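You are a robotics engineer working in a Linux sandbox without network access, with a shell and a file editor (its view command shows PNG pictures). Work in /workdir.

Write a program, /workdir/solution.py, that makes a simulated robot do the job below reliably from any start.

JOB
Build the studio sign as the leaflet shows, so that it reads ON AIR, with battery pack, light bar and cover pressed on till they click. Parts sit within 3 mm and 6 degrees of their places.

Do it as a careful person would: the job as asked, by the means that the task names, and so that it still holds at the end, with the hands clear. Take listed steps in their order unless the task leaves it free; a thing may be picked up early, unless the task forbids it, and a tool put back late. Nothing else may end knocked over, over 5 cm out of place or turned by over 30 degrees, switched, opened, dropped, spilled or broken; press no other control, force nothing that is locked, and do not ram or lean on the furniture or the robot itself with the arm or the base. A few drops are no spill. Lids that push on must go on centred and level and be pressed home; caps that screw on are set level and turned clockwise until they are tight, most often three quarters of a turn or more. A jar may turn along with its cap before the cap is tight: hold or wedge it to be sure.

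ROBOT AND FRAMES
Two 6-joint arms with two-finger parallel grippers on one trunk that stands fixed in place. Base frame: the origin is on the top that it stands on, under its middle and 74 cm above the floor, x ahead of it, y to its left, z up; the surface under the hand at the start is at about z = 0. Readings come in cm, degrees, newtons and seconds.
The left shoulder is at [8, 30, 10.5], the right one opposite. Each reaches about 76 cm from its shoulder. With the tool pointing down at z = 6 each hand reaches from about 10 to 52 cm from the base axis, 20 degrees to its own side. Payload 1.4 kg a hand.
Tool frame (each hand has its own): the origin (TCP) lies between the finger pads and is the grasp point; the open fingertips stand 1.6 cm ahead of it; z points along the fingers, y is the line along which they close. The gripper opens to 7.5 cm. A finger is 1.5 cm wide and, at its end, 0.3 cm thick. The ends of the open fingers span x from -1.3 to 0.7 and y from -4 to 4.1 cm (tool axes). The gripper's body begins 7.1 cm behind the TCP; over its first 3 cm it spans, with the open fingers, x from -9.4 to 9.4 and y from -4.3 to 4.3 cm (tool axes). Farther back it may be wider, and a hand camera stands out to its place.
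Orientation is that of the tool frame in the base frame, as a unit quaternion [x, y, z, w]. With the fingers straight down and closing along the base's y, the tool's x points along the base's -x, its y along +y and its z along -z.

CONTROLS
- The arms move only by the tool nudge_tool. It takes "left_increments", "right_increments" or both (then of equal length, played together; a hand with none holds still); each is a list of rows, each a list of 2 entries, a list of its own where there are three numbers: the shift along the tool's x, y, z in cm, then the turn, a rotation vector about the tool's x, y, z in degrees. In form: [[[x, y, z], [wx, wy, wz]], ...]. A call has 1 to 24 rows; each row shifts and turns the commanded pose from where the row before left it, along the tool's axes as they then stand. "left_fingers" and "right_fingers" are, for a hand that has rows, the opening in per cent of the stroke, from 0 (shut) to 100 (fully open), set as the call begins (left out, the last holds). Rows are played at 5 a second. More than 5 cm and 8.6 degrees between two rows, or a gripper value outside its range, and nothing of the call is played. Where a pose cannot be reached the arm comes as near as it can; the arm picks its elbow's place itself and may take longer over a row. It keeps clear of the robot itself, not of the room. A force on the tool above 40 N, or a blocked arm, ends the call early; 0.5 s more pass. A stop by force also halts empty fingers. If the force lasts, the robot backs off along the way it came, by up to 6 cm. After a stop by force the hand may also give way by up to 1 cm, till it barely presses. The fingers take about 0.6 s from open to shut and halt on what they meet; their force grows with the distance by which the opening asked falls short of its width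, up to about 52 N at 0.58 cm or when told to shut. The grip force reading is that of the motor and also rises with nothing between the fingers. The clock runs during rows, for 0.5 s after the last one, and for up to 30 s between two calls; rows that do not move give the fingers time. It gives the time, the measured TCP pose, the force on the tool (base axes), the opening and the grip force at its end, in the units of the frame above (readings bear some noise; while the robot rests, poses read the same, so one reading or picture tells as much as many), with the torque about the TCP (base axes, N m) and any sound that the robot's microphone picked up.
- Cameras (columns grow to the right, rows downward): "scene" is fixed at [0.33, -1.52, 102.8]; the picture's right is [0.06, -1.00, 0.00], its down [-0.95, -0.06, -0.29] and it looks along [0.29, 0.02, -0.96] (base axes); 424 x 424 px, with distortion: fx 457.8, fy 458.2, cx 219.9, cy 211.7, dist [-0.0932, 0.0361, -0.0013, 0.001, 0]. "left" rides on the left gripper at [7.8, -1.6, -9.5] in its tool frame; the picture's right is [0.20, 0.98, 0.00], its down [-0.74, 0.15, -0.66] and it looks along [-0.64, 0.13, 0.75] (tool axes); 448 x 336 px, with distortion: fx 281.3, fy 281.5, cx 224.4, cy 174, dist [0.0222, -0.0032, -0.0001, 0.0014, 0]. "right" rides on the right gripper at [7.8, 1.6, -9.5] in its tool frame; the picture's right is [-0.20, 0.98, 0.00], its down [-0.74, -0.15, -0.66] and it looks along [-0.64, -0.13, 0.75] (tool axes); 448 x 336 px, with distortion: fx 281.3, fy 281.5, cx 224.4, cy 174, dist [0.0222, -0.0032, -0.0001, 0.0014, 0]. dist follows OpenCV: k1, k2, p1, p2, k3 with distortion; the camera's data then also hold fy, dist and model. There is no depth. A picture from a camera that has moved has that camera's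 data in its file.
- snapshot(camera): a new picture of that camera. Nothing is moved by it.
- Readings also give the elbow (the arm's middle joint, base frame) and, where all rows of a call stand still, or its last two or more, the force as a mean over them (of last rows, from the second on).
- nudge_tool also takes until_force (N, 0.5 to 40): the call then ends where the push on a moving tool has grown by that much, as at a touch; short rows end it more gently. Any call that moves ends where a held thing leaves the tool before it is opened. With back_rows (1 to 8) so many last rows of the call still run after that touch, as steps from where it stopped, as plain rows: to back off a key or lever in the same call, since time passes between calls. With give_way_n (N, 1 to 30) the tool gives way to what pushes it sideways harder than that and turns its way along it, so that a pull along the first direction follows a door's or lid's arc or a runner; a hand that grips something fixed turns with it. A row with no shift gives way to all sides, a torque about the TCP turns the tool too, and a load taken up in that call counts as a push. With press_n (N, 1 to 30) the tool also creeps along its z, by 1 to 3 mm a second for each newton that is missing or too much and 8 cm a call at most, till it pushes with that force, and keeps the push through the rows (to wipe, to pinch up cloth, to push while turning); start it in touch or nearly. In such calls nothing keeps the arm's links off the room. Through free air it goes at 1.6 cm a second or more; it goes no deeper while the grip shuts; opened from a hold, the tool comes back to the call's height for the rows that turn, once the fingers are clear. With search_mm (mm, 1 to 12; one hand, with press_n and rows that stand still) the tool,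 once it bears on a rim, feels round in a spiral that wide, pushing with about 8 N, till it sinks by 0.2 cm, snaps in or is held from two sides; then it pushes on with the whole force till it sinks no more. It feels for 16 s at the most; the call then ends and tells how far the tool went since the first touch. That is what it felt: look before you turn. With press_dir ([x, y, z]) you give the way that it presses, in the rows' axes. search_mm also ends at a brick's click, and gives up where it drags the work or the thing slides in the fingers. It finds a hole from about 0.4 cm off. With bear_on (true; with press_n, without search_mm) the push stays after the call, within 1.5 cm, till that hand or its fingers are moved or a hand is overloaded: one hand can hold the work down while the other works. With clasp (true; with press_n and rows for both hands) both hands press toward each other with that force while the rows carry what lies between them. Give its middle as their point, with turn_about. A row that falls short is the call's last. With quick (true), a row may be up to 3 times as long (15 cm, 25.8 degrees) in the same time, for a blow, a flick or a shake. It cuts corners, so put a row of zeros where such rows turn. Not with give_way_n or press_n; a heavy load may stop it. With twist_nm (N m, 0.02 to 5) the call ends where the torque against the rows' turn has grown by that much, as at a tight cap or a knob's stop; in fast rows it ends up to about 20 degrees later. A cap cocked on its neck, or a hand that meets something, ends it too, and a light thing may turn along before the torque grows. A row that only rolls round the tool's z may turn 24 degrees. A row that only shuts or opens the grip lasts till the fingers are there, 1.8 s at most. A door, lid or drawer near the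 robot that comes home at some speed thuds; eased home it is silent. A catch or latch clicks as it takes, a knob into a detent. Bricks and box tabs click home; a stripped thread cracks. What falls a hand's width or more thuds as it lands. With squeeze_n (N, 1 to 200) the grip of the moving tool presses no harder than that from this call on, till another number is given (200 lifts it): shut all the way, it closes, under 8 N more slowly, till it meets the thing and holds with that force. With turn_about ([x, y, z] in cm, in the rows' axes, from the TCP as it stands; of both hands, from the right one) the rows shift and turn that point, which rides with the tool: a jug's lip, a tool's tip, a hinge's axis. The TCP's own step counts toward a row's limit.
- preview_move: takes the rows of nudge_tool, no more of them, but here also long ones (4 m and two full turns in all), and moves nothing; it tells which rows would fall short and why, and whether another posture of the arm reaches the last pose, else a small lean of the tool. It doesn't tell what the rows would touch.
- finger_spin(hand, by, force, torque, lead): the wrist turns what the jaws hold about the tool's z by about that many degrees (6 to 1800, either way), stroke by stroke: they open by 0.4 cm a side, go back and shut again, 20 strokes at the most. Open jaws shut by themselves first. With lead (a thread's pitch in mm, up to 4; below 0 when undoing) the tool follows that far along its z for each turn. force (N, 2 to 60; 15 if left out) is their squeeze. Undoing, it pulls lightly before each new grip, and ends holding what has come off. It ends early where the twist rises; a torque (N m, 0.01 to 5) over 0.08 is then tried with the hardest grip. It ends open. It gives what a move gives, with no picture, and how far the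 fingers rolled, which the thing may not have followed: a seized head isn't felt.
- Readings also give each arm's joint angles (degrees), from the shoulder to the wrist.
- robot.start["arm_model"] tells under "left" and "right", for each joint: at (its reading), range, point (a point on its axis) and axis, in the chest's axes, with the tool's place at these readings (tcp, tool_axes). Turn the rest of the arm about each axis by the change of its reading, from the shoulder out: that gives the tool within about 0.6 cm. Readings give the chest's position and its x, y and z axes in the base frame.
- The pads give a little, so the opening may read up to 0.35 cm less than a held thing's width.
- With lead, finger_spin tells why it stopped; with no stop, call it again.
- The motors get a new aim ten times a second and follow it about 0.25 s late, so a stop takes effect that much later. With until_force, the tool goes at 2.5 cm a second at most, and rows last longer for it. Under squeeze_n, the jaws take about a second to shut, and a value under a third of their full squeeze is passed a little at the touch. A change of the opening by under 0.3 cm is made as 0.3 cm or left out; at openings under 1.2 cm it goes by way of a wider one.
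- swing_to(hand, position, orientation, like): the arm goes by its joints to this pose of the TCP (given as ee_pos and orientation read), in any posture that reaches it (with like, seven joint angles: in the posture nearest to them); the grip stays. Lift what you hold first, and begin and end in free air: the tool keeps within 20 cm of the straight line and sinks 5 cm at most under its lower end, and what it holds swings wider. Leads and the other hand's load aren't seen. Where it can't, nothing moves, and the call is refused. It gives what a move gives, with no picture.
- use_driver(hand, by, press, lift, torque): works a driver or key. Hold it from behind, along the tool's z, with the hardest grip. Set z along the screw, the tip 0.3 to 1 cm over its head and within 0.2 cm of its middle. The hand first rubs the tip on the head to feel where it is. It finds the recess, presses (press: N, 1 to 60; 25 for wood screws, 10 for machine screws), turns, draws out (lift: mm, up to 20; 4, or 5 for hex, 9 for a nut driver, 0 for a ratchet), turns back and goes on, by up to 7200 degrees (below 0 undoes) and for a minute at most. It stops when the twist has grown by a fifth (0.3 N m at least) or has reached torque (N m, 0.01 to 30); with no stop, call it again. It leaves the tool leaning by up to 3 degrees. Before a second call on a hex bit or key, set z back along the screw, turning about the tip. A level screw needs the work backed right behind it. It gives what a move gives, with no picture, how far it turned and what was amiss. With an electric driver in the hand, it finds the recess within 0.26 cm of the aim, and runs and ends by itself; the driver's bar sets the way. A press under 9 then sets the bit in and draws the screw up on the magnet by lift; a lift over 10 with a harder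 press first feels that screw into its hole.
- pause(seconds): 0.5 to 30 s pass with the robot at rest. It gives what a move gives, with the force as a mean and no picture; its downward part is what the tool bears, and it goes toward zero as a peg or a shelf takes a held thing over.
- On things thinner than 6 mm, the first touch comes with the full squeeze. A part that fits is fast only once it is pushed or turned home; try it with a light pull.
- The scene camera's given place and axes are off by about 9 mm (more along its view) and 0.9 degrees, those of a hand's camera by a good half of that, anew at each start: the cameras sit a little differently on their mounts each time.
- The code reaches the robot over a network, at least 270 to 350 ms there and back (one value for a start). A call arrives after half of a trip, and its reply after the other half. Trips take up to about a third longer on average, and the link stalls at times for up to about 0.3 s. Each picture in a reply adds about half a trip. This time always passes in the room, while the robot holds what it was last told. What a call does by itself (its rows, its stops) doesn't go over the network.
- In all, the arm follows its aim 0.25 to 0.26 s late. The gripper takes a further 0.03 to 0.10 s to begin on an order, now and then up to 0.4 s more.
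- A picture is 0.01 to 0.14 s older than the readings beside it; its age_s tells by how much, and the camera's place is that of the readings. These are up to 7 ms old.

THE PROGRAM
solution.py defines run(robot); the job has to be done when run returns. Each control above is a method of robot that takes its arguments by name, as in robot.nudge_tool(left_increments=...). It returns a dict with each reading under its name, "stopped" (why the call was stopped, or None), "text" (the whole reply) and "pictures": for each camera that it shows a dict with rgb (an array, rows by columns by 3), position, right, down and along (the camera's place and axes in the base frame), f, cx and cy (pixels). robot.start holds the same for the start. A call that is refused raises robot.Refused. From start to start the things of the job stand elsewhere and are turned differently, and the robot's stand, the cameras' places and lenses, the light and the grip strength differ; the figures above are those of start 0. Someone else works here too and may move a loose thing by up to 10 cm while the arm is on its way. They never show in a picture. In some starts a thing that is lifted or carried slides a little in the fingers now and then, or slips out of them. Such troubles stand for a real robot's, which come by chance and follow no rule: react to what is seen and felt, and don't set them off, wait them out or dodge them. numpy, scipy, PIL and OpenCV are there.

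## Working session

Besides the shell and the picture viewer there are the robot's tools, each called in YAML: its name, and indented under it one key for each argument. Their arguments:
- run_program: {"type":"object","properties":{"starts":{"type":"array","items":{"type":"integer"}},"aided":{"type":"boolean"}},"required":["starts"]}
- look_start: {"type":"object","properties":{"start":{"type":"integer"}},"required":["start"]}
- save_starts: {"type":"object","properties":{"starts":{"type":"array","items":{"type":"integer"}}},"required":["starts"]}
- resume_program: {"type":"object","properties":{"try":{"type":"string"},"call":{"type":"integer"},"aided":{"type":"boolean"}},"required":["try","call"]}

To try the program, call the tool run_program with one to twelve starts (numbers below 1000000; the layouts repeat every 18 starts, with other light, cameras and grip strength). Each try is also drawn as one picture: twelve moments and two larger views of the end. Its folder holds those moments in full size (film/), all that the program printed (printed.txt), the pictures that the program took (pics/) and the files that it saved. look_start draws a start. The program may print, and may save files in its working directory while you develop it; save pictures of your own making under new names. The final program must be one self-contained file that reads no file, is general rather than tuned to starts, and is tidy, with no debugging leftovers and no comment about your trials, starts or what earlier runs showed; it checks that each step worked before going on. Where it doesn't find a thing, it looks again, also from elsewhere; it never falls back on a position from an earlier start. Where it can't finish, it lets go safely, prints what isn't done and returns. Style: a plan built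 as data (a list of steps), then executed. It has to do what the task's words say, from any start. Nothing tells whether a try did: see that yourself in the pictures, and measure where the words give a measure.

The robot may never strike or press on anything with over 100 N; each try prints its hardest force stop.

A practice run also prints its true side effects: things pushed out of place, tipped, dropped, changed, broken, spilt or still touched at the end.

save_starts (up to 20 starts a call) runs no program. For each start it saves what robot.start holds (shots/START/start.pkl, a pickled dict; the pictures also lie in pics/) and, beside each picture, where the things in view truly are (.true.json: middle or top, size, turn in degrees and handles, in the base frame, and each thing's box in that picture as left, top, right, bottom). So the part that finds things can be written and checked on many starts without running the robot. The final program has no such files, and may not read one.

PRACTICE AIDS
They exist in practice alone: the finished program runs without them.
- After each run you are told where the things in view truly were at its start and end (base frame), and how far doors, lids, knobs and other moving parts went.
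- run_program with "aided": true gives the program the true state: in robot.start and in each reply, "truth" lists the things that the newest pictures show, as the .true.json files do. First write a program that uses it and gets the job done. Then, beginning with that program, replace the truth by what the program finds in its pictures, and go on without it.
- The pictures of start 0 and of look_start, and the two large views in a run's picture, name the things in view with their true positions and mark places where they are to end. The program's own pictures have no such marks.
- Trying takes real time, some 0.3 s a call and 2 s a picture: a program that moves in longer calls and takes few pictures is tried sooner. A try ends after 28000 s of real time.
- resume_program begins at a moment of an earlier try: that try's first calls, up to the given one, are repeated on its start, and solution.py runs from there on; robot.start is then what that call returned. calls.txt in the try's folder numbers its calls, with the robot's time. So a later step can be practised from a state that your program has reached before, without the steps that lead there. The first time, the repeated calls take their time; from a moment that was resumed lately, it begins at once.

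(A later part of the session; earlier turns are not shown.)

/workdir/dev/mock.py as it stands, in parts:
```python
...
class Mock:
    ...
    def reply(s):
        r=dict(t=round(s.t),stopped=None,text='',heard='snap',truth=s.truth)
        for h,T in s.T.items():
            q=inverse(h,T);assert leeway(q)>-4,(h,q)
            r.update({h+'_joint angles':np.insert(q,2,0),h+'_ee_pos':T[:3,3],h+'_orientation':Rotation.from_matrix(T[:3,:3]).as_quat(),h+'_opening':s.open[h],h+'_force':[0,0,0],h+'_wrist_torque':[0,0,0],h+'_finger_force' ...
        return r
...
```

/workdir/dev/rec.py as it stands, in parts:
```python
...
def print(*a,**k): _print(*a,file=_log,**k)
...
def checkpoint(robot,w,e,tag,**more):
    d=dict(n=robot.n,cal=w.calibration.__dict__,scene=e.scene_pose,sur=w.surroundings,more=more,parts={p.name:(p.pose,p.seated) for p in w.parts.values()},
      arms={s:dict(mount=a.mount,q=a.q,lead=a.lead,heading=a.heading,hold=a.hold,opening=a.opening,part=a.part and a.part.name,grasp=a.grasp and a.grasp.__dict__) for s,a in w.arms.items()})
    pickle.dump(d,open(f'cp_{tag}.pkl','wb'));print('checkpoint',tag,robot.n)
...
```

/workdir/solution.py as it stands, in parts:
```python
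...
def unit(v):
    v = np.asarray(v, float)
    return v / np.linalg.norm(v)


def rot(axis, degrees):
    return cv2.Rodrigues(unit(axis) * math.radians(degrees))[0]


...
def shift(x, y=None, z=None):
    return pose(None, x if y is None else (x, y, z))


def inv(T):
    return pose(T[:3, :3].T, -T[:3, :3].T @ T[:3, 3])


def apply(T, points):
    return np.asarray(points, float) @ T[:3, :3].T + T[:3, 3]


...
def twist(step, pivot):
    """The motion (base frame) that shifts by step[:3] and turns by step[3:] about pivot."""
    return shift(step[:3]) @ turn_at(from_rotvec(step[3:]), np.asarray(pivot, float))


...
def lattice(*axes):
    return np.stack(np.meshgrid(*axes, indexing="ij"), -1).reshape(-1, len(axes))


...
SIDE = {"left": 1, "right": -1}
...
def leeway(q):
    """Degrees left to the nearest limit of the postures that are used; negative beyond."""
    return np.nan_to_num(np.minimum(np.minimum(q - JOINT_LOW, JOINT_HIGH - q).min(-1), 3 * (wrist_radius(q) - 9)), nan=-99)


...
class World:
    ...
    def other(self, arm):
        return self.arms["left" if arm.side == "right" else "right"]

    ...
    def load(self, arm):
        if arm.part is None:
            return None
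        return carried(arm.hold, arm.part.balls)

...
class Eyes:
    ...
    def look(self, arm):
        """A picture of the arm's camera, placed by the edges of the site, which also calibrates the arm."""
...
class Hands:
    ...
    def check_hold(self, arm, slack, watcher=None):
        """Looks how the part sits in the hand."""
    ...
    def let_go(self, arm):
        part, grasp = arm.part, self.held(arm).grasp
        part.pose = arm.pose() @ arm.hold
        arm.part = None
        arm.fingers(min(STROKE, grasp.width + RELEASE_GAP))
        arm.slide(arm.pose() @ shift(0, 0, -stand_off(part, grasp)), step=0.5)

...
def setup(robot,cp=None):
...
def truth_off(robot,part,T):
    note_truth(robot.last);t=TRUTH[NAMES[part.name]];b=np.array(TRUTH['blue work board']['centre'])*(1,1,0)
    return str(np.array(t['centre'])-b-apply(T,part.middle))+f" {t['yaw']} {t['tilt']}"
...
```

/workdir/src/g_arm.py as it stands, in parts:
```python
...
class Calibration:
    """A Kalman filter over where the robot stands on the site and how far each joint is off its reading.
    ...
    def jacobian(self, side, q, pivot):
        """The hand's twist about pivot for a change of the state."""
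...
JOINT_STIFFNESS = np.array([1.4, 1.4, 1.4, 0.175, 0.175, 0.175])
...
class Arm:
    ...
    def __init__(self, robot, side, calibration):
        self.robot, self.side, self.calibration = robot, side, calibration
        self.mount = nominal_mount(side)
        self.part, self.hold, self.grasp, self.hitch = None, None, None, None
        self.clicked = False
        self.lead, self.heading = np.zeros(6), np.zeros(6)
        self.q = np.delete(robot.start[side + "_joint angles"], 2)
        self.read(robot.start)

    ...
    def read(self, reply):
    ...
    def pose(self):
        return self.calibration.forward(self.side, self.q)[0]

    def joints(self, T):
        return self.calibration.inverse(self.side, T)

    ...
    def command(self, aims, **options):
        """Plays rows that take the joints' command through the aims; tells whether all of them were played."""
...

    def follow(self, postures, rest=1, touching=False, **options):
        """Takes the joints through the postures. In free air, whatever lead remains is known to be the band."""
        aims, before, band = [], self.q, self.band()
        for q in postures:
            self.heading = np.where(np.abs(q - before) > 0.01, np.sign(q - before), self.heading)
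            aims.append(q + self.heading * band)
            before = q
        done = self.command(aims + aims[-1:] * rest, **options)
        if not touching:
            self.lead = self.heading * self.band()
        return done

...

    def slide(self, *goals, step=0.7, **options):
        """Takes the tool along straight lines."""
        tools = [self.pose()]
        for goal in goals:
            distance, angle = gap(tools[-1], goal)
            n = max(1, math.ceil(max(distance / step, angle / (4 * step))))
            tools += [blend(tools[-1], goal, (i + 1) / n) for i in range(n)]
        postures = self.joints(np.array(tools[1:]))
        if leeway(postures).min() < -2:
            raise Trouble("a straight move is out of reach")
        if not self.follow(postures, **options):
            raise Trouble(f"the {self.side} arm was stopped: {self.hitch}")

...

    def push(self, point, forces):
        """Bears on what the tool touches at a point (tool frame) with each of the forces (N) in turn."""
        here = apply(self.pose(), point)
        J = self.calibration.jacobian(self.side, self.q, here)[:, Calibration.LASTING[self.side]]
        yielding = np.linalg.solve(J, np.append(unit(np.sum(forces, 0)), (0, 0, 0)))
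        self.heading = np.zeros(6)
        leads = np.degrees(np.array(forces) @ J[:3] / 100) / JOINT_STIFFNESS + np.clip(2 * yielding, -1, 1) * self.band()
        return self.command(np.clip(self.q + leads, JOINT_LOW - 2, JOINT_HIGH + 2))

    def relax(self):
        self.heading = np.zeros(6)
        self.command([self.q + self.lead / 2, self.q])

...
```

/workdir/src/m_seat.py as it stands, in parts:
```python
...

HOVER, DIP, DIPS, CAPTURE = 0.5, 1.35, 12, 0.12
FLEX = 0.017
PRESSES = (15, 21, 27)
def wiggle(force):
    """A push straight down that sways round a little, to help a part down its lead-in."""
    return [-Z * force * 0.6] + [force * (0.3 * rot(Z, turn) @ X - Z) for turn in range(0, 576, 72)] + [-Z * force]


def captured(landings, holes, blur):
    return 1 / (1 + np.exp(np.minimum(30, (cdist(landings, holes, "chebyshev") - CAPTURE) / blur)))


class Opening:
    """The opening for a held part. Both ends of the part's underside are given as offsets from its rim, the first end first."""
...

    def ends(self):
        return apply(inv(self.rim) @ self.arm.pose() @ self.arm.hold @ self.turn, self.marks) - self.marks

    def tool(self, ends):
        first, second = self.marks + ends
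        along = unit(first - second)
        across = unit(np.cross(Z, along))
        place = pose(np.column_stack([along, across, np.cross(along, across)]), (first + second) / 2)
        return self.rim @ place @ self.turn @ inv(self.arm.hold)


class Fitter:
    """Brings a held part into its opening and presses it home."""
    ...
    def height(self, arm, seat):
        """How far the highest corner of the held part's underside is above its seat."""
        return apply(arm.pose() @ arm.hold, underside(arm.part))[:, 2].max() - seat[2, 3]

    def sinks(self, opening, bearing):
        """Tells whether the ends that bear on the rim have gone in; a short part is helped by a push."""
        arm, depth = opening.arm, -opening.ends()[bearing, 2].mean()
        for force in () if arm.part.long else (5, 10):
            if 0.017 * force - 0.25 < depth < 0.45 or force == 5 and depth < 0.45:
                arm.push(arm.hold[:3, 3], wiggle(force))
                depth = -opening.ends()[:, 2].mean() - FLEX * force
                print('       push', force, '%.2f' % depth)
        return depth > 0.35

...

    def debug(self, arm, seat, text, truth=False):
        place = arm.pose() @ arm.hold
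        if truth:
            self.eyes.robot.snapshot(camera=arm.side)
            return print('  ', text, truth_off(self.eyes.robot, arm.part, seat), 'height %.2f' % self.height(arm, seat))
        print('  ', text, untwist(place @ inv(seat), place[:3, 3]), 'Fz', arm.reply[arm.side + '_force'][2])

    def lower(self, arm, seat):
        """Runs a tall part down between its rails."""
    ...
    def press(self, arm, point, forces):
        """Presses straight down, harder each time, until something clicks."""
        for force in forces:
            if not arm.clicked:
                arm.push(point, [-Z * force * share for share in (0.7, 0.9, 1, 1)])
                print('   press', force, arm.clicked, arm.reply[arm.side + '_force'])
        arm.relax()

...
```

View /workdir/v/m.png

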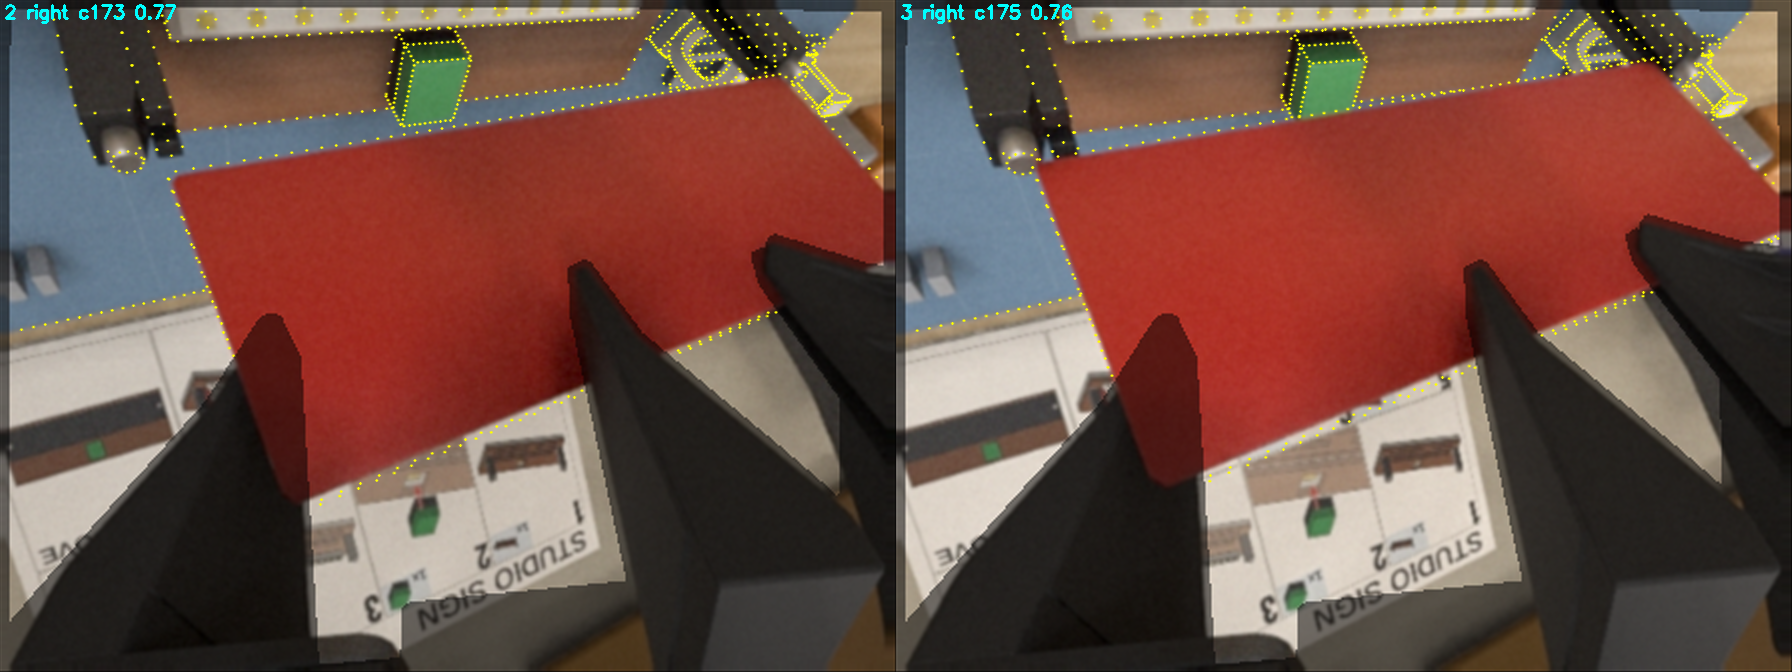

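```bash
cd /workdir; grep -l "search_mm\|press_n" dev/*.py runs/*/solution.py; grep -n "search_mm\|press_n" dev/*.py | cut -c1-220; cat src/a_kin.py | sed -n 75,159p
```

```text
dev/e3.py
dev/e7.py
runs/005_start0/solution.py
runs/006_start0/solution.py
runs/013_start1/solution.py
runs/013_start14/solution.py
runs/013_start3/solution.py
runs/013_start6/solution.py
runs/014_start1/solution.py
runs/014_start14/solution.py
runs/014_start3/solution.py
runs/014_start6/solution.py
dev/e3.py:23:    nd('press',[Z6]*10,press_n=10)
dev/e3.py:25:    nd('press',[Z6]*10,press_n=25)
dev/e3.py:27:    nd('search',[Z6]*3,press_n=12,search_mm=3)
dev/e7.py:38:        r=arm.nudge([STILL]*2,press_n=10,search_mm=3,press_dir=(arm.pose()[:3,:3].T@-Z).tolist());print('  search',r['text'][-400:],errors(arm,seat));wrench_log(arm)

def lattice(*axes):
    return np.stack(np.meshgrid(*axes, indexing="ij"), -1).reshape(-1, len(axes))


def tool_axes(along, closing):
    """Tool orientation from the direction of the fingers and the line along which they close."""
    z = unit(along)
    y = unit(closing - z * np.dot(closing, z))
    return np.column_stack([np.cross(y, z), y, z])


# ---------------------------------------------------------------- arm kinematics

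DOWN = np.diag([-1.0, 1.0, -1.0])
SIDE = {"left": 1, "right": -1}
FOOT_X, FOOT_Y, SHOULDER_OUT, SHOULDER_Z = 6.0, 30.0, 2.0, 10.5
UPPER_ARM, FOREARM, FOREARM_BEND = 26.4, math.hypot(24.5, 6.0), math.atan2(6.0, 24.5)
WRIST_LINK, WRIST_TO_TCP = 7.4, np.array([4.4, 0.0, 16.63])
JOINT_LOW = np.array([-100, -55, 32, -80, 12, -118.0])
JOINT_HIGH = np.array([125, 100, 150, 88, 168, 118.0])


def spins(axis, radians):
    """Rotation matrices about one of the axes 0, 1, 2."""
    R = np.zeros(np.shape(radians) + (3, 3))
    i, j = (axis + 1) % 3, (axis + 2) % 3
    R[..., axis, axis] = 1
    R[..., i, i] = R[..., j, j] = np.cos(radians)
    R[..., j, i] = np.sin(radians)
    R[..., i, j] = -R[..., j, i]
    return R


def forward(side, q):
    """TCP poses for rows of six joint angles, and the chain: shoulder, elbow, wrist pitch, wrist, wrist motor."""
    s = SIDE[side]
    q = np.radians(np.moveaxis(np.asarray(q, float), -1, 0))
    Rz = spins(2, -s * q[0])
    shoulder = np.array([FOOT_X, s * FOOT_Y, SHOULDER_Z]) + SHOULDER_OUT * Rz[..., 0]
    elbow = shoulder + UPPER_ARM * (Rz @ spins(1, q[1]))[..., 2]
    pitch = elbow + FOREARM * (Rz @ spins(1, q[1] + q[2] - np.pi / 2 - FOREARM_BEND))[..., 0]
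    Rp = Rz @ spins(1, q[1] + q[2] + q[3] - np.pi)
    wrist = pitch - WRIST_LINK * Rp[..., 2]
    T = np.zeros(q[0].shape + (4, 4))
    T[..., :3, :3] = Rp @ spins(0, s * (q[4] - np.pi / 2)) @ spins(2, s * q[5]) @ DOWN
    T[..., :3, 3] = wrist + T[..., :3, :3] @ WRIST_TO_TCP
    T[..., 3, 3] = 1
    return T, np.stack([shoulder, elbow, pitch, wrist, wrist + 5 * Rp[..., 0]], -2)


def inverse(side, T):
    """Elbow-up joint angles for TCP poses; NaN where the arm is too short."""
    s = SIDE[side]
    R = T[..., :3, :3]
    w = T[..., :3, 3] - R @ WRIST_TO_TCP - (FOOT_X, s * FOOT_Y, SHOULDER_Z)
    heading = np.arctan2(w[..., 1], w[..., 0])
    M = spins(2, -heading) @ R @ DOWN
    pitch = np.arctan2(M[..., 0, 2], M[..., 2, 2])
    r = np.hypot(w[..., 0], w[..., 1]) + WRIST_LINK * np.sin(pitch) - SHOULDER_OUT
    h = w[..., 2] + WRIST_LINK * np.cos(pitch)
    cosine = (r * r + h * h - UPPER_ARM ** 2 - FOREARM ** 2) / (2 * UPPER_ARM * FOREARM)
    bend = np.arccos(np.where(np.abs(cosine) < 1, cosine, np.nan))
    lift = np.arctan2(r, h) - np.arctan2(FOREARM * np.sin(bend), UPPER_ARM + FOREARM * cosine)
    elbow = bend + FOREARM_BEND
    return np.degrees(np.stack([-s * heading, lift, elbow, pitch + np.pi - lift - elbow,
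                                np.pi / 2 - s * np.arcsin(np.clip(M[..., 1, 2], -1, 1)),
                                s * np.arctan2(M[..., 1, 0], M[..., 1, 1])], -1))


def wrist_radius(q):
    """How far out from the first joint's axis the wrist is."""
    lift, forearm, pitch = np.radians(np.moveaxis(np.cumsum(q[..., 1:4], -1), -1, 0))
    return SHOULDER_OUT + UPPER_ARM * np.sin(lift) + FOREARM * np.sin(forearm - FOREARM_BEND) + WRIST_LINK * np.sin(pitch)


def leeway(q):
    """Degrees left to the nearest limit of the postures that are used; negative beyond."""
    return np.nan_to_num(np.minimum(np.minimum(q - JOINT_LOW, JOINT_HIGH - q).min(-1), 3 * (wrist_radius(q) - 9)), nan=-99)


def joint_jacobian(side, q):
    """Shift and turn of the TCP for one degree of each joint."""
    T = forward(side, np.vstack([q, q + 0.01 * np.eye(6)]))[0]
    return np.column_stack([untwist(A @ inv(T[0]), T[0, :3, 3]) for A in T[1:]]) / 0.01
```

```bash
cd /workdir; for d in runs/014_start*; do grep -A6 -h "  search" $d/log.txt $d/printed.txt 2>/dev/null | grep -v "^left_\|^right_\|^chest" | cut -c1-330 | head -24; done
```

```text
  search ue: [-0.06, -0.07, 0.02]
left joints allow a turn about the tool's z of: [80.0, -160.0]
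the left tool went since the first touch: [-0.14, 0.09, -0.61]
--
  search  [0.09, 0.12, 0.16]
right joints allow a turn about the tool's z of: [160.0, -40.0]
the right tool went since the first touch: [0.01, -0.01, -0.03]
```

```bash
cd /workdir; python3 - <<'E'
import re
p='src/g_arm.py';s=open(p).read()
s=s.replace('''        self.lead, self.heading = np.zeros(6), np.zeros(6)
        self.q = np.delete''','''        self.lead, self.heading, self.bias = np.zeros((3, 6))
        self.q = np.delete''')
s=s.replace('''    def follow(self, postures, rest=1, touching=False, **options):
        """Takes the joints through the postures. In free air, whatever lead remains is known to be the band."""
        aims, before, band = [], self.q, self.band()
        for q in postures:
            self.heading = np.where(np.abs(q - before) > 0.01, np.sign(q - before), self.heading)
            aims.append(q + self.heading * band)
            before = q
        done = self.command(aims + aims[-1:] * rest, **options)
        if not touching:''','''    def follow(self, postures, touching=False, bias=None):
        """Takes the joints through the postures; a bias makes the tool bear on what it touches.

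        In free air, whatever lead remains is known to be the band.
        """
        aims, before, band = [], self.q + self.bias * (bias is not None), self.band()
        self.bias = np.zeros(6) if bias is None else bias
        for q in np.array(postures) + self.bias:
            self.heading = np.where(np.abs(q - before) > 0.01, np.sign(q - before), self.heading)
            aims.append(q + self.heading * band)
            before = q
        done = self.command(aims + aims[-1:])
        if not touching and bias is None:''')
s=s.replace('''    def push(self, point, forces):
        """Bears on what the tool touches at a point (tool frame) with each of the forces (N) in turn."""
        here = apply(self.pose(), point)
        J = self.calibration.jacobian(self.side, self.q, here)[:, Calibration.LASTING[self.side]]
        yielding = np.linalg.solve(J, np.append(unit(np.sum(forces, 0)), (0, 0, 0)))
        self.heading = np.zeros(6)
        leads = np.degrees(np.array(forces) @ J[:3] / 100) / JOINT_STIFFNESS + np.clip(2 * yielding, -1, 1) * self.band()
''','''    def jacobian(self, point):
        return self.calibration.jacobian(self.side, self.q, apply(self.pose(), point))[:, Calibration.LASTING[self.side]]

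    def bias_for(self, point, force):
        """The lead of the joints' command that makes a point (tool frame) bear with a force (N)."""
        return np.degrees(np.array(force) @ self.jacobian(point)[:3] / 100) / JOINT_STIFFNESS

    def push(self, point, forces):
        """Bears on what the tool touches at a point (tool frame) with each of the forces (N) in turn."""
        yielding = np.linalg.solve(self.jacobian(point), np.append(unit(np.sum(forces, 0)), (0, 0, 0)))
        self.heading = np.zeros(6)
        leads = self.bias_for(point, forces) + np.clip(2 * yielding, -1, 1) * self.band()
''')
open(p,'w').write(s)

p='src/m_seat.py';s=open(p).read()
a=s.index('    def sinks(');b=s.index('    def debug(')
s=s[:a]+'''    def sinks(self, opening):
        """Tells whether a short part has gone in; one that stands in the lead-in is helped by a push."""
        arm, depth = opening.arm, -opening.ends()[:, 2].mean()
        for force, least in ((5, -1), (10, -0.08)):
            if least < depth < 0.45:
                arm.push(arm.hold[:3, 3], wiggle(force))
                depth = -opening.ends()[:, 2].mean() - FLEX * force
                print('       push', force, '%.2f' % depth)
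        return depth > 0.35

    def dip(self, opening):
        """Dips a short part onto the rim, each time where the opening is now most likely to be, until it goes in."""
        holes = lattice(*[np.arange(-0.6, 0.61, 0.06)] * 2, [0])
        chances, correction = np.exp(-0.5 * (holes ** 2).sum(1) / 0.16 ** 2), np.zeros(3)
        for attempt in range(DIPS):
            aim = holes[(captured(holes, holes, 0.05) @ chances).argmax()]
            opening.arm.slide(*[opening.tool(np.array([aim + correction + h * Z] * 2)) for h in (1.0, 0.7, -0.65)],
                              step=0.3, touching=True)
            landing = opening.ends().mean(0) * (1, 1, 0)
            print('     dip', aim[:2], opening.ends().ravel())
            if self.sinks(opening):
                return np.abs(landing).max() < 0.7
            chances *= 1 - 0.7 * captured([landing], holes, 0.03)[0]
            correction = np.clip(correction - 0.6 * (landing - aim), -0.5, 0.5)
            opening.arm.relax()
        return False

    def rub(self, opening, aim, end, strokes, thrust=0):
        """Bears lightly on the rim with one end of a long part, and rubs about until it sinks in; tells whether it did."""
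        arm, point = opening.arm, opening.point(end)
        weight = arm.bias_for(point, -Z)
        print('     compliance', arm.jacobian(point)[:3] @ weight @ opening.rim[:3, :3])
        bias = weight * SINK / -(arm.jacobian(point)[2] @ weight)
        bias += arm.bias_for(opening.point(0), thrust * opening.rim[:3, 0])
        touch = aim.copy()
        touch[end, 2] = -0.1
        arm.slide(opening.tool(aim), opening.tool(touch), step=0.25, touching=True)
        arm.follow([arm.q], bias=bias / 2)
        arm.follow([arm.q], bias=bias)
        windup = 0.3
        for stroke in [*strokes, None]:
            ends = opening.ends()
            off = (ends - aim)[end] * (1, 1, 0)
            print('     rub', end, ends.ravel(), 'w %.2f' % windup)
            if abs(off[1]) > 0.85 or stroke is None or ends[end, 2] < -ENTERED:
                return abs(off[1]) < 0.6 and ends[end, 2] < -ENTERED
            way = unit((stroke - off) * ((0, 1, 0) if strokes is ZIGZAG else 1) + 0.01 * stroke)
            goal = aim.copy()
            goal[end] += stroke + windup * way
            goal[end, 2] = ends[end, 2] - 0.1
            arm.slide(opening.tool(goal), step=0.2, bias=bias)
            windup = np.clip(windup + 0.6 * (stroke - (opening.ends() - aim)[end]) @ way, 0, 1.5)

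    def enter(self, arm, seat, watcher):
        """Brings the part a little way into its opening: a short part at once, a long one end by end."""
        part = arm.part
        in_slot = part.long and not part.on_pins
        first = np.array([(0, 0, HOVER), (0, 0, HOVER + 1.0 * part.long + 0.9 * part.tall)]) - (0.35 - 0.2 * part.tall) * in_slot * X
        opening = max((Opening(arm, seat, end) for end in (1, -1)),
                      key=lambda o: min(6, leeway(arm.joints(o.tool(first)))) - np.linalg.norm(o.point(0)) / 10)
        arm.slide(opening.tool(first + 0.5 * Z), step=0.5)
        self.hands.check_hold(arm, 0.15, watcher)
        self.disturb(arm)
        if not part.long:
            return self.dip(opening)
        if not self.rub(opening, first, 0, ZIGZAG if in_slot else STAR):
            return False
        self.debug(arm, seat, 'first end', True)
        found = opening.ends()[0] * (part.on_pins, 1, 0) + 0.1 * in_slot * X
        return self.rub(opening, found + np.outer((-min(1.2, 0.7 * part.depth), HOVER), Z), 1, ZIGZAG, 1.5 * in_slot)

'''+s[b:]
s=s.replace("HOVER, DIP, DIPS, CAPTURE = 0.5, 1.35, 12, 0.12","""HOVER, SINK, ENTERED = 0.5, 0.65, 0.42
DIPS, CAPTURE = 10, 0.12
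REACHES = (0.25, 0.3, 0.35, 0.4, 0.45, 0.5, 0.55, 0.6)
ZIGZAG = [reach * (-1) ** k * Y for k, reach in enumerate(REACHES)]
STAR = [reach * rot(Z, 153 * k) @ Y for k, reach in enumerate(np.repeat(REACHES[:6], 2))]""")
s=s.replace('''    def ends(self):''','''    def point(self, end):
        return apply(self.arm.hold @ self.turn, self.marks[end])

    def ends(self):''')
open(p,'w').write(s)
E
cat > dev/mk.py <<'E'
"""python3 dev/mk.py experiment [checkpoint.pkl ...]"""
import sys,glob,base64,zlib,pickle
s=''.join(open(f).read() for f in sorted(glob.glob('/workdir/src/*.py')))
if len(sys.argv)>1:
    s+=open('/workdir/dev/rec.py').read()
    for f in sys.argv[1].split(','):
        if f: s+=open(f'/workdir/dev/{f}.py').read()
    cps=[pickle.load(open(f,'rb')) for f in sys.argv[2:]]
    s+=f"\nimport base64,zlib\nCPS=pickle.loads(zlib.decompress(base64.b64decode({base64.b64encode(zlib.compress(pickle.dumps(cps)))!r})))\n"
    s+="def pick_cp(robot): return min(CPS,key=lambda d:sum(np.abs(np.delete(robot.start[s+'_joint angles'],2)-d['arms'][s]['q']).sum() for s in SIDE))\n"
    print('calls',[(f,d['n']) for f,d in zip(sys.argv[2:],cps)])
open('/workdir/solution.py','w').write(s)
E
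cat > dev/e12.py <<'E'
def run(robot):
    robot,w,e,pl,h,more=setup(robot,pick_cp(robot));f=Fitter(w,e,h);rng=np.random.default_rng(5)
    arm=w.arms[more['side']];seat=more['seat'];part=arm.part;watcher=w.other(arm) if part.tall else None
    def disturb(arm):
        P=arm.pose()@arm.hold;d=rng.normal(size=6)*(.12,.08,0,0,0,.5)*f.noise;print('   imposed',d[[0,1,5]]);arm.hold=inv(arm.pose())@twist(d,P[:3,3])@P
    f.disturb=disturb;n=4
    for k in range(n+2):
        f.noise=0<k<n;t=arm.reply['t']
        ok=f.enter(arm,seat,watcher);f.debug(arm,seat,f'TRIAL {k} {ok} {arm.reply["t"]-t:.0f}s',True)
        if ok and k>=n: break
        arm.slide(shift(0,0,part.depth+1.2-f.height(arm,seat))@arm.pose(),step=.4)
    else: return
    arm.clicked=False
    if part.tall: f.lower(arm,seat)
    f.press(arm, arm.hold[:3, 3], PRESSES if part.clicks else (5,))
    h.let_go(arm);part.pose=seat;f.eyes.look(arm);print('  result',arm.clicked,truth_off(robot,part,seat))
E
grep -n "rest=" src/*.py; python3 dev/mk.py aid,e12 runs/020_start6/cp_panel.pkl runs/018_start3/cp_cover.pkl runs/018_start3/cp_panel.pkl runs/019_start1/cp_panel.pkl
```

```text
calls [('runs/020_start6/cp_panel.pkl', 168), ('runs/018_start3/cp_cover.pkl', 178), ('runs/018_start3/cp_panel.pkl', 147), ('runs/019_start1/cp_panel.pkl', 194)]
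```

resume_program:
  try: "020_start6"
  call: 168
  aided: true

```text
start 6: the program ran to its end; ended at 523 s after 110 calls; force stops 0; side effects: sign panel is still touched; picture: runs/022_start6/film.png
truly, at the start (base frame, cm): o-shaped letter middle [32.4, -6.3, 3.5], turned 153.0 degrees; n-shaped letter middle [41.0, 4.5, 3.5], turned -99.0 degrees; a-shaped letter middle [48.2, 3.0, 3.5], turned 33.0 degrees; i-shaped letter middle [35.5, 7.0, 3.5], turned -90.0 degrees; r-shaped letter middle [12.3, 5.6, 2.9], turned 94.0 degrees; red panel middle [35.5, -42.3, 4.9], turned 0.0 degrees; light bar middle [45.1, -16.9, 1.3], turned 110.0 degrees; battery pack middle [42.7, -36.9, 2.0], turned 78.0 degrees; sign cover middle [35.5, -53.5, 1.9], turned 0.0 degrees; headphone amp middle [48.0, 31.5, 3.7], turned -90.0 degrees; blue lead middle [33.4, 29.5, 0.3]; blue work board middle [35.5, -24.0, 1.3], turned -90.0 degrees; sign plinth middle [29.1, -24.0, 6.1], turned -90.0 degrees; field recorder middle [48.0, 18.5, 3.1], turned -90.0 degrees; purple lead middle [25.5, 29.5, 0.3]; blue plug middle [35.6, 44.5, 0.7], turned 0.0 degrees
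truly, at the end (base frame, cm): o-shaped letter middle [32.4, -6.3, 3.5], turned 153.0 degrees; n-shaped letter middle [41.0, 4.5, 3.5], turned -99.0 degrees; a-shaped letter middle [48.2, 3.0, 3.5], turned 33.0 degrees; i-shaped letter middle [35.5, 7.0, 3.5], turned -90.0 degrees; r-shaped letter middle [12.3, 5.6, 2.9], turned 94.0 degrees; red panel middle [27.4, -23.6, 15.3], turned 92.0 degrees; light bar middle [28.8, -24.0, 3.3], turned -90.0 degrees; battery pack middle [32.1, -24.0, 3.6], turned -89.0 degrees; sign cover middle [35.5, -53.5, 1.9], turned 0.0 degrees; sign plinth middle [29.1, -24.0, 6.1], turned -90.0 degrees; blue work board middle [35.5, -24.0, 1.3], turned -90.0 degrees; studio sign leaflet middle [61.6, -28.5, 13.3], turned -90.0 degrees; purple t-shirt middle [36.3, -71.2, 4.4], its own corners (two of the hem, then the upper outer ends) [[35.5, -61.8, 0.3], [38.1, -72.2, 0.2], [23.4, -63.1, 1.2], [42.2, -64.3, 0.1]], the middle of its top edge [33.1, -82.2, 0.5], 12% lying open
```

```bash
cd /workdir; cut -c1-130 runs/022_start6/log.txt | head -90
```

```text
  hold 0.86 0.80 fit 0.67 [-0.03 -0.05  0.08  0.35 -0.1  -0.33] truth [ 0.03 -0.02 -0.03] 90.0 3
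   imposed [-0. -0.  0.]
     compliance [ 0.27  0.11 -0.43]
     rub 0 [ 0.08 -0.03 -0.33  0.18 -0.27  1.81] w 0.30
     rub 0 [-0.1   0.17 -0.74  0.05 -0.36  1.82] w 0.35
   first end [0.22 0.5  9.05] 91.0 6 height 10.45
     compliance [ 0.84  0.15 -1.82]
     rub 1 [ 0.19  0.15 -0.4   0.23 -0.05  0.86] w 0.30
     rub 1 [-0.   -0.04 -1.02  0.08  0.18  0.9 ] w 0.44
     rub 1 [-0.    0.16 -0.95  0.09 -0.4   1.07] w 0.29
     rub 1 [-0.02  0.05 -0.95  0.09  0.21  1.25] w 0.47
     rub 1 [-0.01  0.11 -0.9   0.12 -0.51  1.45] w 0.30
     rub 1 [ 0.02  0.04 -0.9   0.16  0.14  1.62] w 0.59
     rub 1 [-0.02  0.13 -0.86  0.16 -0.7   1.8 ] w 0.37
   TRIAL 0 False 26s [0.32 0.6  8.95] 92.0 6 height 10.42
  hold 0.87 0.79 fit 0.74 [ 0.35  0.03 -0.17 -0.11  2.72  0.08] truth [ 0.02  0.03 -0.1 ] 91.0 2
   imposed [-0.07 -0.06 -0.62]
     compliance [ 0.27  0.13 -0.45]
     rub 0 [ 0.   -0.01 -0.8   0.09 -0.22  1.17] w 0.30
   first end [0.22 0.5  8.55] 91.0 5 height 9.80
     compliance [ 0.84  0.14 -1.82]
     rub 1 [ 0.03  0.11 -0.71  0.06  0.46  0.51] w 0.30
     rub 1 [ 0.02  0.06 -0.89  0.07  0.27  0.54] w 0.32
     rub 1 [ 0.03  0.07 -0.92  0.08 -0.12  0.61] w 0.42
     rub 1 [-0.03 -0.06 -0.92  0.04  0.35  0.77] w 0.42
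     rub 1 [ 0.02  0.04 -0.95  0.09 -0.31  0.85] w 0.48
     rub 1 [-0.05 -0.07 -1.06  0.03  0.55  0.82] w 0.42
     rub 1 [-0.01  0.04 -1.13  0.06 -0.29  0.7 ] w 0.55
     rub 1 [-0.01 -0.13 -0.78  0.07  0.47  1.03] w 0.59
     rub 1 [ 0.    0.04 -0.89  0.11 -0.61  1.28] w 0.59
   TRIAL 1 False 28s [0.32 0.5  8.55] 92.0 6 height 9.90
  hold 0.88 0.78 fit 0.73 [ 0.06  0.06 -0.06 -0.43  0.1  -0.28] truth [ 0.02  0.04 -0.14] 91.0 4
   imposed [-0.11  0.13 -0.58]
     compliance [ 0.29  0.13 -0.46]
     rub 0 [-0.08  0.02 -0.32  0.03  0.03  1.98] w 0.30
     rub 0 [-0.35  0.13 -1.07 -0.19  0.04  1.64] w 0.37
   first end [0.12 0.1  8.65] 91.0 7 height 10.26
     compliance [ 0.82  0.14 -1.86]
     rub 1 [ 0.25  0.1  -0.73  0.27  0.47  0.31] w 0.30
     rub 1 [ 0.18  0.09 -1.33  0.21  0.37 -0.32] w 0.29
     rub 1 [ 0.23  0.12 -0.74  0.25  0.21  0.  ] w 0.52
     rub 1 [ 0.24 -0.08 -0.83  0.26  0.48  0.03] w 0.52
     rub 1 [ 0.22  0.11 -0.97  0.25  0.07  0.1 ] w 0.72
     rub 1 [ 0.22 -0.05 -0.71  0.27  0.81  0.37] w 0.59
     rub 1 [ 0.18  0.1  -1.07  0.23 -0.29  0.26] w 0.63
     rub 1 [ 0.14 -0.03 -0.87  0.2   0.86  0.44] w 0.53
     rub 1 [ 0.16  0.1  -1.14  0.21 -0.25  0.32] w 0.66
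   TRIAL 2 False 30s [0.22 0.4  7.95] 91.0 4 height 8.94
  hold 0.87 0.77 fit 0.71 [-0.05  0.13  0.15 -0.58 -0.31 -0.31] truth [-0.01  0.01 -0.05] 91.0 3
   imposed [-0.08 -0.04 -0.29]
     compliance [ 0.29  0.13 -0.46]
     rub 0 [-0.1   0.05 -0.56  0.01  0.05  1.66] w 0.30
   first end [0.12 0.4  9.15] 90.0 6 height 10.28
     compliance [ 0.82  0.12 -1.81]
     rub 1 [-0.06 -0.   -0.25  0.    0.2   1.45] w 0.30
     rub 1 [ 0.08 -0.03 -0.94  0.23  0.47  1.57] w 0.19
     rub 1 [ 0.07  0.11 -0.89  0.23  0.26  1.86] w 0.50
     rub 1 [ 0.04 -0.05 -1.01  0.24  0.46  2.01] w 0.47
     rub 1 [ 0.06  0.12 -0.85  0.28 -0.18  2.26] w 0.57
     rub 1 [ 0.01 -0.   -0.87  0.27  0.4   2.5 ] w 0.63
     rub 1 [ 0.05  0.09 -0.88  0.35 -0.44  2.76] w 0.64
     rub 1 [ 0.   -0.07 -0.84  0.33  0.37  3.01] w 0.78
     rub 1 [-0.07  0.13 -0.93  0.35 -0.52  3.33] w 0.80
   TRIAL 3 False 29s [0.32 1.   9.65] 92.0 10 height 11.95
  hold 0.88 0.77 fit 0.77 [ 0.03  0.01 -0.08  0.15  0.57 -0.7 ] truth [ 0.01 -0.01 -0.16] 91.0 4
   imposed [ 0.  0. -0.]
     compliance [ 0.3   0.14 -0.47]
     rub 0 [ 0.12 -0.37 -0.01  0.24 -0.63  2.3 ] w 0.30
     rub 0 [ 0.   -0.24  0.06  0.14 -0.7   2.51] w 0.60
     rub 0 [-0.24 -0.87  0.08 -0.1   0.05  2.37] w 0.26
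   TRIAL 4 False 12s [0.62 0.4  9.65] 88.0 6 height 10.99
  hold 0.89 0.78 fit 0.74 [ 0.06  0.04  0.08 -0.19 -0.05  0.37] truth [ 0.04  0.03 -0.06] 90.0 4
   imposed [-0.  0. -0.]
     compliance [ 0.3   0.14 -0.48]
     rub 0 [ 0.02  0.25 -1.43  0.12 -0.09  0.59] w 0.30
   first end [0.22 0.5  8.25] 91.0 5 height 9.22
     compliance [ 0.85  0.15 -1.83]
     rub 1 [ 0.15  0.09 -0.86  0.19  0.08  0.48] w 0.30
     rub 1 [ 0.1   0.12 -1.15  0.14  0.33  0.33] w 0.40
     rub 1 [ 0.09  0.11 -1.15  0.13 -0.3   0.19] w 0.25
     rub 1 [ 0.08  0.09 -1.07  0.12  0.32  0.19] w 0.41
     rub 1 [ 0.09  0.17 -1.08  0.13 -0.27  0.27] w 0.34
     rub 1 [ 0.1   0.12 -0.94  0.14  0.44  0.41] w 0.50
     rub 1 [ 0.12  0.12 -0.98  0.18 -0.57  0.57] w 0.31
     rub 1 [ 0.1   0.11 -0.94  0.16  0.42  0.69] w 0.53
     rub 1 [ 0.15  0.13 -0.95  0.22 -0.55  0.76] w 0.41
   TRIAL 5 False 28s [0.22 0.5  8.45] 92.0 4 height 9.38
```

```bash
cd /workdir; python3 - <<'E'
p='src/g_arm.py';s=open(p).read()
s=s.replace('''    def slide(self, *goals, step=0.7, **options):
        """Takes the tool along straight lines."""
        tools = [self.pose()]''','''    def slide(self, *goals, step=0.7, start=None, **options):
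        """Takes the tool along straight lines."""
        tools = [self.pose() if start is None else start]''')
open(p,'w').write(s)
p='src/m_seat.py';s=open(p).read()
a=s.index('    def rub(');b=s.index('    def enter(')
s=s[:a]+'''    def rub(self, opening, hover, end, strokes):
        """Bears lightly on the rim with one end of a long part, and rubs about until it sinks in; tells whether it did."""
        arm, point = opening.arm, opening.point(end)
        bias = arm.bias_for(point, -Z)
        bias *= SINK / -(arm.jacobian(point)[2] @ bias)
        aim, windup = hover.copy(), 0.3
        aim[end, 2] = -0.1
        goal, trim = aim, np.zeros((2, 3))
        arm.slide(opening.tool(hover), opening.tool(aim), step=0.25, touching=True)
        arm.slide(opening.tool(aim), start=opening.tool(aim), bias=bias)
        for stroke in [*strokes, None]:
            ends = opening.ends()
            off = (ends - aim)[end] * (1, 1, 0)
            print('     rub', end, ends.ravel(), 'w %.2f' % windup, trim.ravel()[[0, 2, 5]])
            if abs(off[1]) > 0.85 or stroke is None or ends[end, 2] < -ENTERED:
                return abs(off[1]) < 0.6 and ends[end, 2] < -ENTERED
            trim[:, 2] = np.clip(trim[:, 2] - 0.7 * np.maximum(0, (ends - aim)[:, 2] - 0.15), -1.2, 0) * (end, 1) * (1, end)
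            if strokes is ZIGZAG and end == 0:
                trim[:, 0] = np.clip(trim[0, 0] - 0.7 * off[0], -0.5, 0.5)
            way = unit((stroke - off) * ((0, 1, 0) if strokes is ZIGZAG else 1) + 0.01 * stroke)
            start, goal = goal, aim + trim
            goal[end] += stroke + windup * way
            arm.slide(opening.tool(goal), start=opening.tool(start), step=0.22, bias=bias)
            windup = np.clip(windup + 0.6 * (stroke - (opening.ends() - aim)[end]) @ way, 0, 1.5)

'''+s[b:]
s=s.replace("+ 0.1 * in_slot * X","+ 0.35 * in_slot * X").replace(", 1, ZIGZAG, 1.5 * in_slot)",", 1, ZIGZAG)")
s=s.replace(" * (end, 1) * (1, end)"," * end")
open(p,'w').write(s)
E
python3 dev/mk.py aid,e12 runs/020_start6/cp_panel.pkl runs/018_start3/cp_cover.pkl runs/018_start3/cp_panel.pkl runs/019_start1/cp_panel.pkl
```

```text
calls [('runs/020_start6/cp_panel.pkl', 168), ('runs/018_start3/cp_cover.pkl', 178), ('runs/018_start3/cp_panel.pkl', 147), ('runs/019_start1/cp_panel.pkl', 194)]
```

resume_program:
  try: "020_start6"
  call: 168
  aided: false

```text
start 6: the program ran to its end; ended at 515 s after 92 calls; force stops 0; side effects: sign panel is still touched; picture: runs/023_start6/film.png
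truly, at the start (base frame, cm): o-shaped letter middle [32.4, -6.3, 3.5], turned 153.0 degrees; n-shaped letter middle [41.0, 4.5, 3.5], turned -99.0 degrees; a-shaped letter middle [48.2, 3.0, 3.5], turned 33.0 degrees; i-shaped letter middle [35.5, 7.0, 3.5], turned -90.0 degrees; r-shaped letter middle [12.3, 5.6, 2.9], turned 94.0 degrees; red panel middle [35.5, -42.3, 4.9], turned 0.0 degrees; light bar middle [45.1, -16.9, 1.3], turned 110.0 degrees; battery pack middle [42.7, -36.9, 2.0], turned 78.0 degrees; sign cover middle [35.5, -53.5, 1.9], turned 0.0 degrees; headphone amp middle [48.0, 31.5, 3.7], turned -90.0 degrees; blue lead middle [33.4, 29.5, 0.3]; blue work board middle [35.5, -24.0, 1.3], turned -90.0 degrees; sign plinth middle [29.1, -24.0, 6.1], turned -90.0 degrees; field recorder middle [48.0, 18.5, 3.1], turned -90.0 degrees; purple lead middle [25.5, 29.5, 0.3]; blue plug middle [35.6, 44.5, 0.7], turned 0.0 degrees
truly, at the end (base frame, cm): o-shaped letter middle [32.4, -6.3, 3.5], turned 153.0 degrees; a-shaped letter middle [48.2, 3.0, 3.5], turned 33.0 degrees; i-shaped letter middle [35.5, 7.0, 3.5], turned -90.0 degrees; r-shaped letter middle [12.3, 5.6, 2.9], turned 94.0 degrees; red panel middle [27.0, -23.6, 15.8], turned 87.0 degrees; light bar middle [28.8, -24.0, 3.3], turned -90.0 degrees; battery pack middle [32.1, -24.0, 3.6], turned -89.0 degrees; sign cover middle [35.5, -53.5, 1.9], turned 0.0 degrees; sign plinth middle [29.2, -24.0, 6.1], turned -90.0 degrees; blue work board middle [35.5, -24.0, 1.3], turned -90.0 degrees; studio sign leaflet middle [61.6, -28.5, 13.3], turned -90.0 degrees; purple t-shirt middle [36.3, -71.2, 4.4], its own corners (two of the hem, then the upper outer ends) [[35.5, -61.8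, 0.3], [38.1, -72.2, 0.2], [23.4, -63.1, 1.2], [42.2, -64.3, 0.1]], the middle of its top edge [33.1, -82.2, 0.5], 12% lying open
```

```bash
cd /workdir; grep -v "hold\|first end" runs/023_start6/log.txt | cut -c1-90 | head -70
```

```text
   imposed [-0. -0.  0.]
     rub 0 [ 0.02  0.   -0.28  0.12 -0.21  1.81] w 0.30 [0. 0. 0.]
     rub 0 [-0.14  0.18 -0.32 -0.03 -0.34  1.87] w 0.34 [-0.12  0.    0.  ]
     rub 0 [-0.02 -0.13 -0.17  0.07  0.02  1.89] w 0.45 [-0.13  0.    0.  ]
     rub 0 [-0.32  0.2  -0.26 -0.2  -0.44  1.98] w 0.53 [-0.22  0.    0.  ]
     rub 0 [-0.25 -0.11 -0.25 -0.13  0.35  2.03] w 0.71 [-0.09  0.    0.  ]
     rub 0 [-0.35  0.2  -0.29 -0.2  -0.52  2.17] w 0.86 [-0.02  0.    0.  ]
     rub 0 [-0.14 -0.22 -0.09 -0.01  0.73  2.2 ] w 1.02 [0.12 0.   0.  ]
     rub 0 [-0.28  0.26 -0.25 -0.11 -0.71  2.3 ] w 1.20 [0.11 0.   0.  ]
     rub 0 [-0.02 -0.28 -0.05  0.13  0.98  2.25] w 1.39 [0.2 0.  0. ]
   TRIAL 0 False 27s [ 0.42 -0.5  10.15] 91.0 1 height 10.88
   imposed [-0.07 -0.06 -0.62]
     rub 0 [-0.24 -0.06 -0.39 -0.12 -0.02  1.9 ] w 0.30 [0. 0. 0.]
     rub 0 [-0.26  0.04 -0.46 -0.13 -0.19  1.98] w 0.42 [0.06 0.   0.  ]
     rub 1 [ 0.1  -0.02 -0.55  0.14  0.01  0.83] w 0.30 [0. 0. 0.]
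     rub 1 [ 0.02 -0.13 -0.72  0.07  0.35  0.64] w 0.26 [ 0.   -0.35 -0.55]
     rub 1 [-0.02  0.03 -1.25 -0.    0.04 -0.24] w 0.44 [ 0.   -0.58 -0.96]
     rub 1 [-0.03 -0.14 -1.21 -0.01  0.22 -0.21] w 0.54 [ 0.   -0.58 -0.96]
     rub 1 [ 0.01  0.02 -1.51  0.03 -0.11 -0.49] w 0.69 [ 0.   -0.58 -0.96]
   TRIAL 1 True 19s [ 0.42 -0.5  10.15] 91.0 1 height 8.13
   imposed [-0.11  0.13 -0.58]
     rub 0 [ 0.06  0.11 -0.36  0.17  0.14  1.9 ] w 0.30 [0. 0. 0.]
     rub 0 [-0.    0.21 -0.36  0.12  0.02  1.97] w 0.32 [-0.15  0.    0.  ]
     rub 0 [ 0.07 -0.08 -0.18  0.17  0.32  1.91] w 0.45 [-0.25  0.    0.  ]
     rub 0 [-0.18  0.2  -0.26 -0.07 -0.11  1.94] w 0.54 [-0.41  0.    0.  ]
     rub 0 [-0.13 -0.12 -0.22 -0.02  0.47  1.97] w 0.71 [-0.39  0.    0.  ]
     rub 0 [-0.32  0.2  -0.35 -0.2  -0.34  1.99] w 0.86 [-0.4  0.   0. ]
     rub 0 [-0.21 -0.18 -0.22 -0.08  0.75  2.04] w 1.05 [-0.28  0.    0.  ]
     rub 0 [-0.34  0.23 -0.34 -0.18 -0.6   2.18] w 1.25 [-0.24  0.    0.  ]
     rub 0 [-0.1  -0.28 -0.1   0.06  1.05  2.16] w 1.44 [-0.11  0.    0.  ]
   TRIAL 2 False 26s [ 0.42 -0.5  10.15] 91.0 1 height 10.79
   imposed [-0.08 -0.04 -0.29]
     rub 0 [-0.12  0.03 -0.34 -0.   -0.09  1.95] w 0.30 [0. 0. 0.]
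     rub 0 [-0.41  0.11 -0.47 -0.26 -0.23  2.04] w 0.38 [-0.02  0.    0.  ]
     rub 1 [-0.29 -0.02 -0.24 -0.21 -0.1   1.64] w 0.30 [0. 0. 0.]
     rub 1 [-0.53 -0.1  -0.55 -0.48  0.2   0.98] w 0.40 [ 0.   -0.57 -1.11]
     rub 1 [-0.04  0.09 -1.79 -0.01 -0.05 -0.6 ] w 0.48 [ 0.   -0.92 -1.2 ]
   TRIAL 3 True 15s [ 0.42 -0.5  10.15] 91.0 1 height 8.03
   imposed [ 0.  0. -0.]
     rub 0 [-0.09  0.02 -0.34  0.02 -0.01  1.92] w 0.30 [0. 0. 0.]
     rub 0 [-0.25  0.21 -0.42 -0.11 -0.    2.06] w 0.33 [-0.04  0.    0.  ]
     rub 1 [-0.06 -0.   -0.02  0.    0.02  1.66] w 0.30 [0. 0. 0.]
     rub 1 [-0.21 -0.07 -0.17 -0.15  0.14  1.41] w 0.49 [ 0.   -0.72 -1.13]
     rub 1 [-0.3   0.11 -1.22 -0.22 -0.21  0.63] w 0.42 [ 0.  -1.2 -1.2]
     rub 1 [-0.36  0.01 -1.19 -0.27  0.54  0.69] w 0.43 [ 0.  -1.2 -1.2]
     rub 1 [-0.61  0.12 -1.21 -0.53 -0.08  0.73] w 0.50 [ 0.  -1.2 -1.2]
     rub 1 [-0.5  -0.03 -1.09 -0.41  0.62  0.89] w 0.52 [ 0.  -1.2 -1.2]
     rub 1 [-0.53  0.12 -1.33 -0.45 -0.18  0.59] w 0.59 [ 0.  -1.2 -1.2]
     rub 1 [-0.53 -0.01 -0.9  -0.43  0.66  1.12] w 0.65 [ 0.  -1.2 -1.2]
     rub 1 [-0.58  0.11 -1.36 -0.48 -0.38  0.7 ] w 0.66 [ 0.  -1.2 -1.2]
   TRIAL 4 False 29s [ 0.42 -0.5  10.15] 91.0 1 height 9.32
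   imposed [-0.  0. -0.]
     rub 0 [ 0.01 -0.04 -0.3   0.13 -0.07  1.94] w 0.30 [0. 0. 0.]
     rub 0 [-0.09  0.17 -0.33  0.03 -0.06  2.07] w 0.35 [-0.12  0.    0.  ]
     rub 0 [ 0.01 -0.12 -0.14  0.11  0.32  1.94] w 0.46 [-0.15  0.    0.  ]
     rub 0 [-0.2   0.19 -0.36 -0.07 -0.15  2.05] w 0.55 [-0.27  0.    0.  ]
     rub 0 [-0.03 -0.18 -0.1   0.07  0.49  2.  ] w 0.68 [-0.24  0.    0.  ]
     rub 0 [-0.18  0.22 -0.24 -0.06 -0.23  2.08] w 0.82 [-0.32  0.    0.  ]
     rub 0 [-0.09 -0.26 -0.04  0.02  0.78  2.01] w 0.96 [-0.3  0.   0. ]
     rub 0 [-0.35  0.19 -0.27 -0.21 -0.54  2.2 ] w 1.18 [-0.34  0.    0.  ]
     rub 0 [-0.13 -0.35  0.    0.02  1.09  2.2 ] w 1.33 [-0.2  0.   0. ]
   TRIAL 5 False 27s [ 0.42 -0.5  10.15] 91.0 1 height 10.83
```

```bash
cd /workdir; python3 - <<'E'
p='src/m_seat.py';s=open(p).read()
a=s.index('    def rub(');b=s.index('    def enter(')
s=s[:a]+'''    def rub(self, opening, hover, end, strokes):
        """Bears on the rim with one end of a long part, rubs about and pushes, until it sinks in; tells whether it did."""
        arm, point = opening.arm, opening.point(end)
        weight = arm.bias_for(point, -Z)
        softness = -arm.jacobian(point)[2] @ weight
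        bias, force = weight * SINK / softness, min(5, 1.5 / softness, 35 / np.linalg.norm((arm.pose()[:2, :3] @ point)))
        aim, trim, windup = hover.copy(), np.zeros((2, 3)), 0.3
        aim[end, 2] = -0.1
        arm.slide(opening.tool(hover), opening.tool(aim), step=0.25, touching=True)
        arm.slide(opening.tool(aim), start=opening.tool(aim), bias=bias)
        for stroke in [*strokes, None]:
            miss = opening.ends() - aim
            before = opening.ends()
            arm.push(point, wiggle(force))
            off = opening.ends()[end] - aim[end] * (1, 1, 0)
            entered = off[2] < -min(ENTERED, 0.5 * arm.part.depth)
            print('     rub', end, before.ravel(), opening.ends()[end], 'w %.2f F %.1f' % (windup, force), trim.ravel()[[0, 2, 5]])
            if entered or abs(off[1]) > 0.85 or stroke is None:
                return entered and abs(off[1]) < 0.6
            trim[:, 2] = np.clip(trim[:, 2] - 0.7 * end * np.maximum(0, miss[:, 2] - 0.3), -1, 0)
            trim[:, 0] = np.clip(trim[0, 0] - 0.5 * miss[0, 0] * (strokes is ZIGZAG), -0.5, 0.5)
            way = unit((stroke - off) * (strokes is STAR, 1, 0) + 0.01 * stroke)
            goal = aim + trim
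            goal[end] += stroke + windup * way
            arm.slide(opening.tool(goal), step=0.22, bias=bias)
            windup = np.clip(windup + 0.6 * (stroke - (opening.ends() - aim)[end]) @ way, 0, 1.0)

'''+s[b:]
s=s.replace("0.5, 0.65, 0.42","0.5, 0.65, 0.65").replace("+ 0.35 * in_slot * X","+ 0.25 * in_slot * X")
open(p,'w').write(s)
E
python3 dev/mk.py aid,e12 runs/020_start6/cp_panel.pkl runs/018_start3/cp_cover.pkl runs/018_start3/cp_panel.pkl runs/019_start1/cp_panel.pkl
```

```text
calls [('runs/020_start6/cp_panel.pkl', 168), ('runs/018_start3/cp_cover.pkl', 178), ('runs/018_start3/cp_panel.pkl', 147), ('runs/019_start1/cp_panel.pkl', 194)]
```

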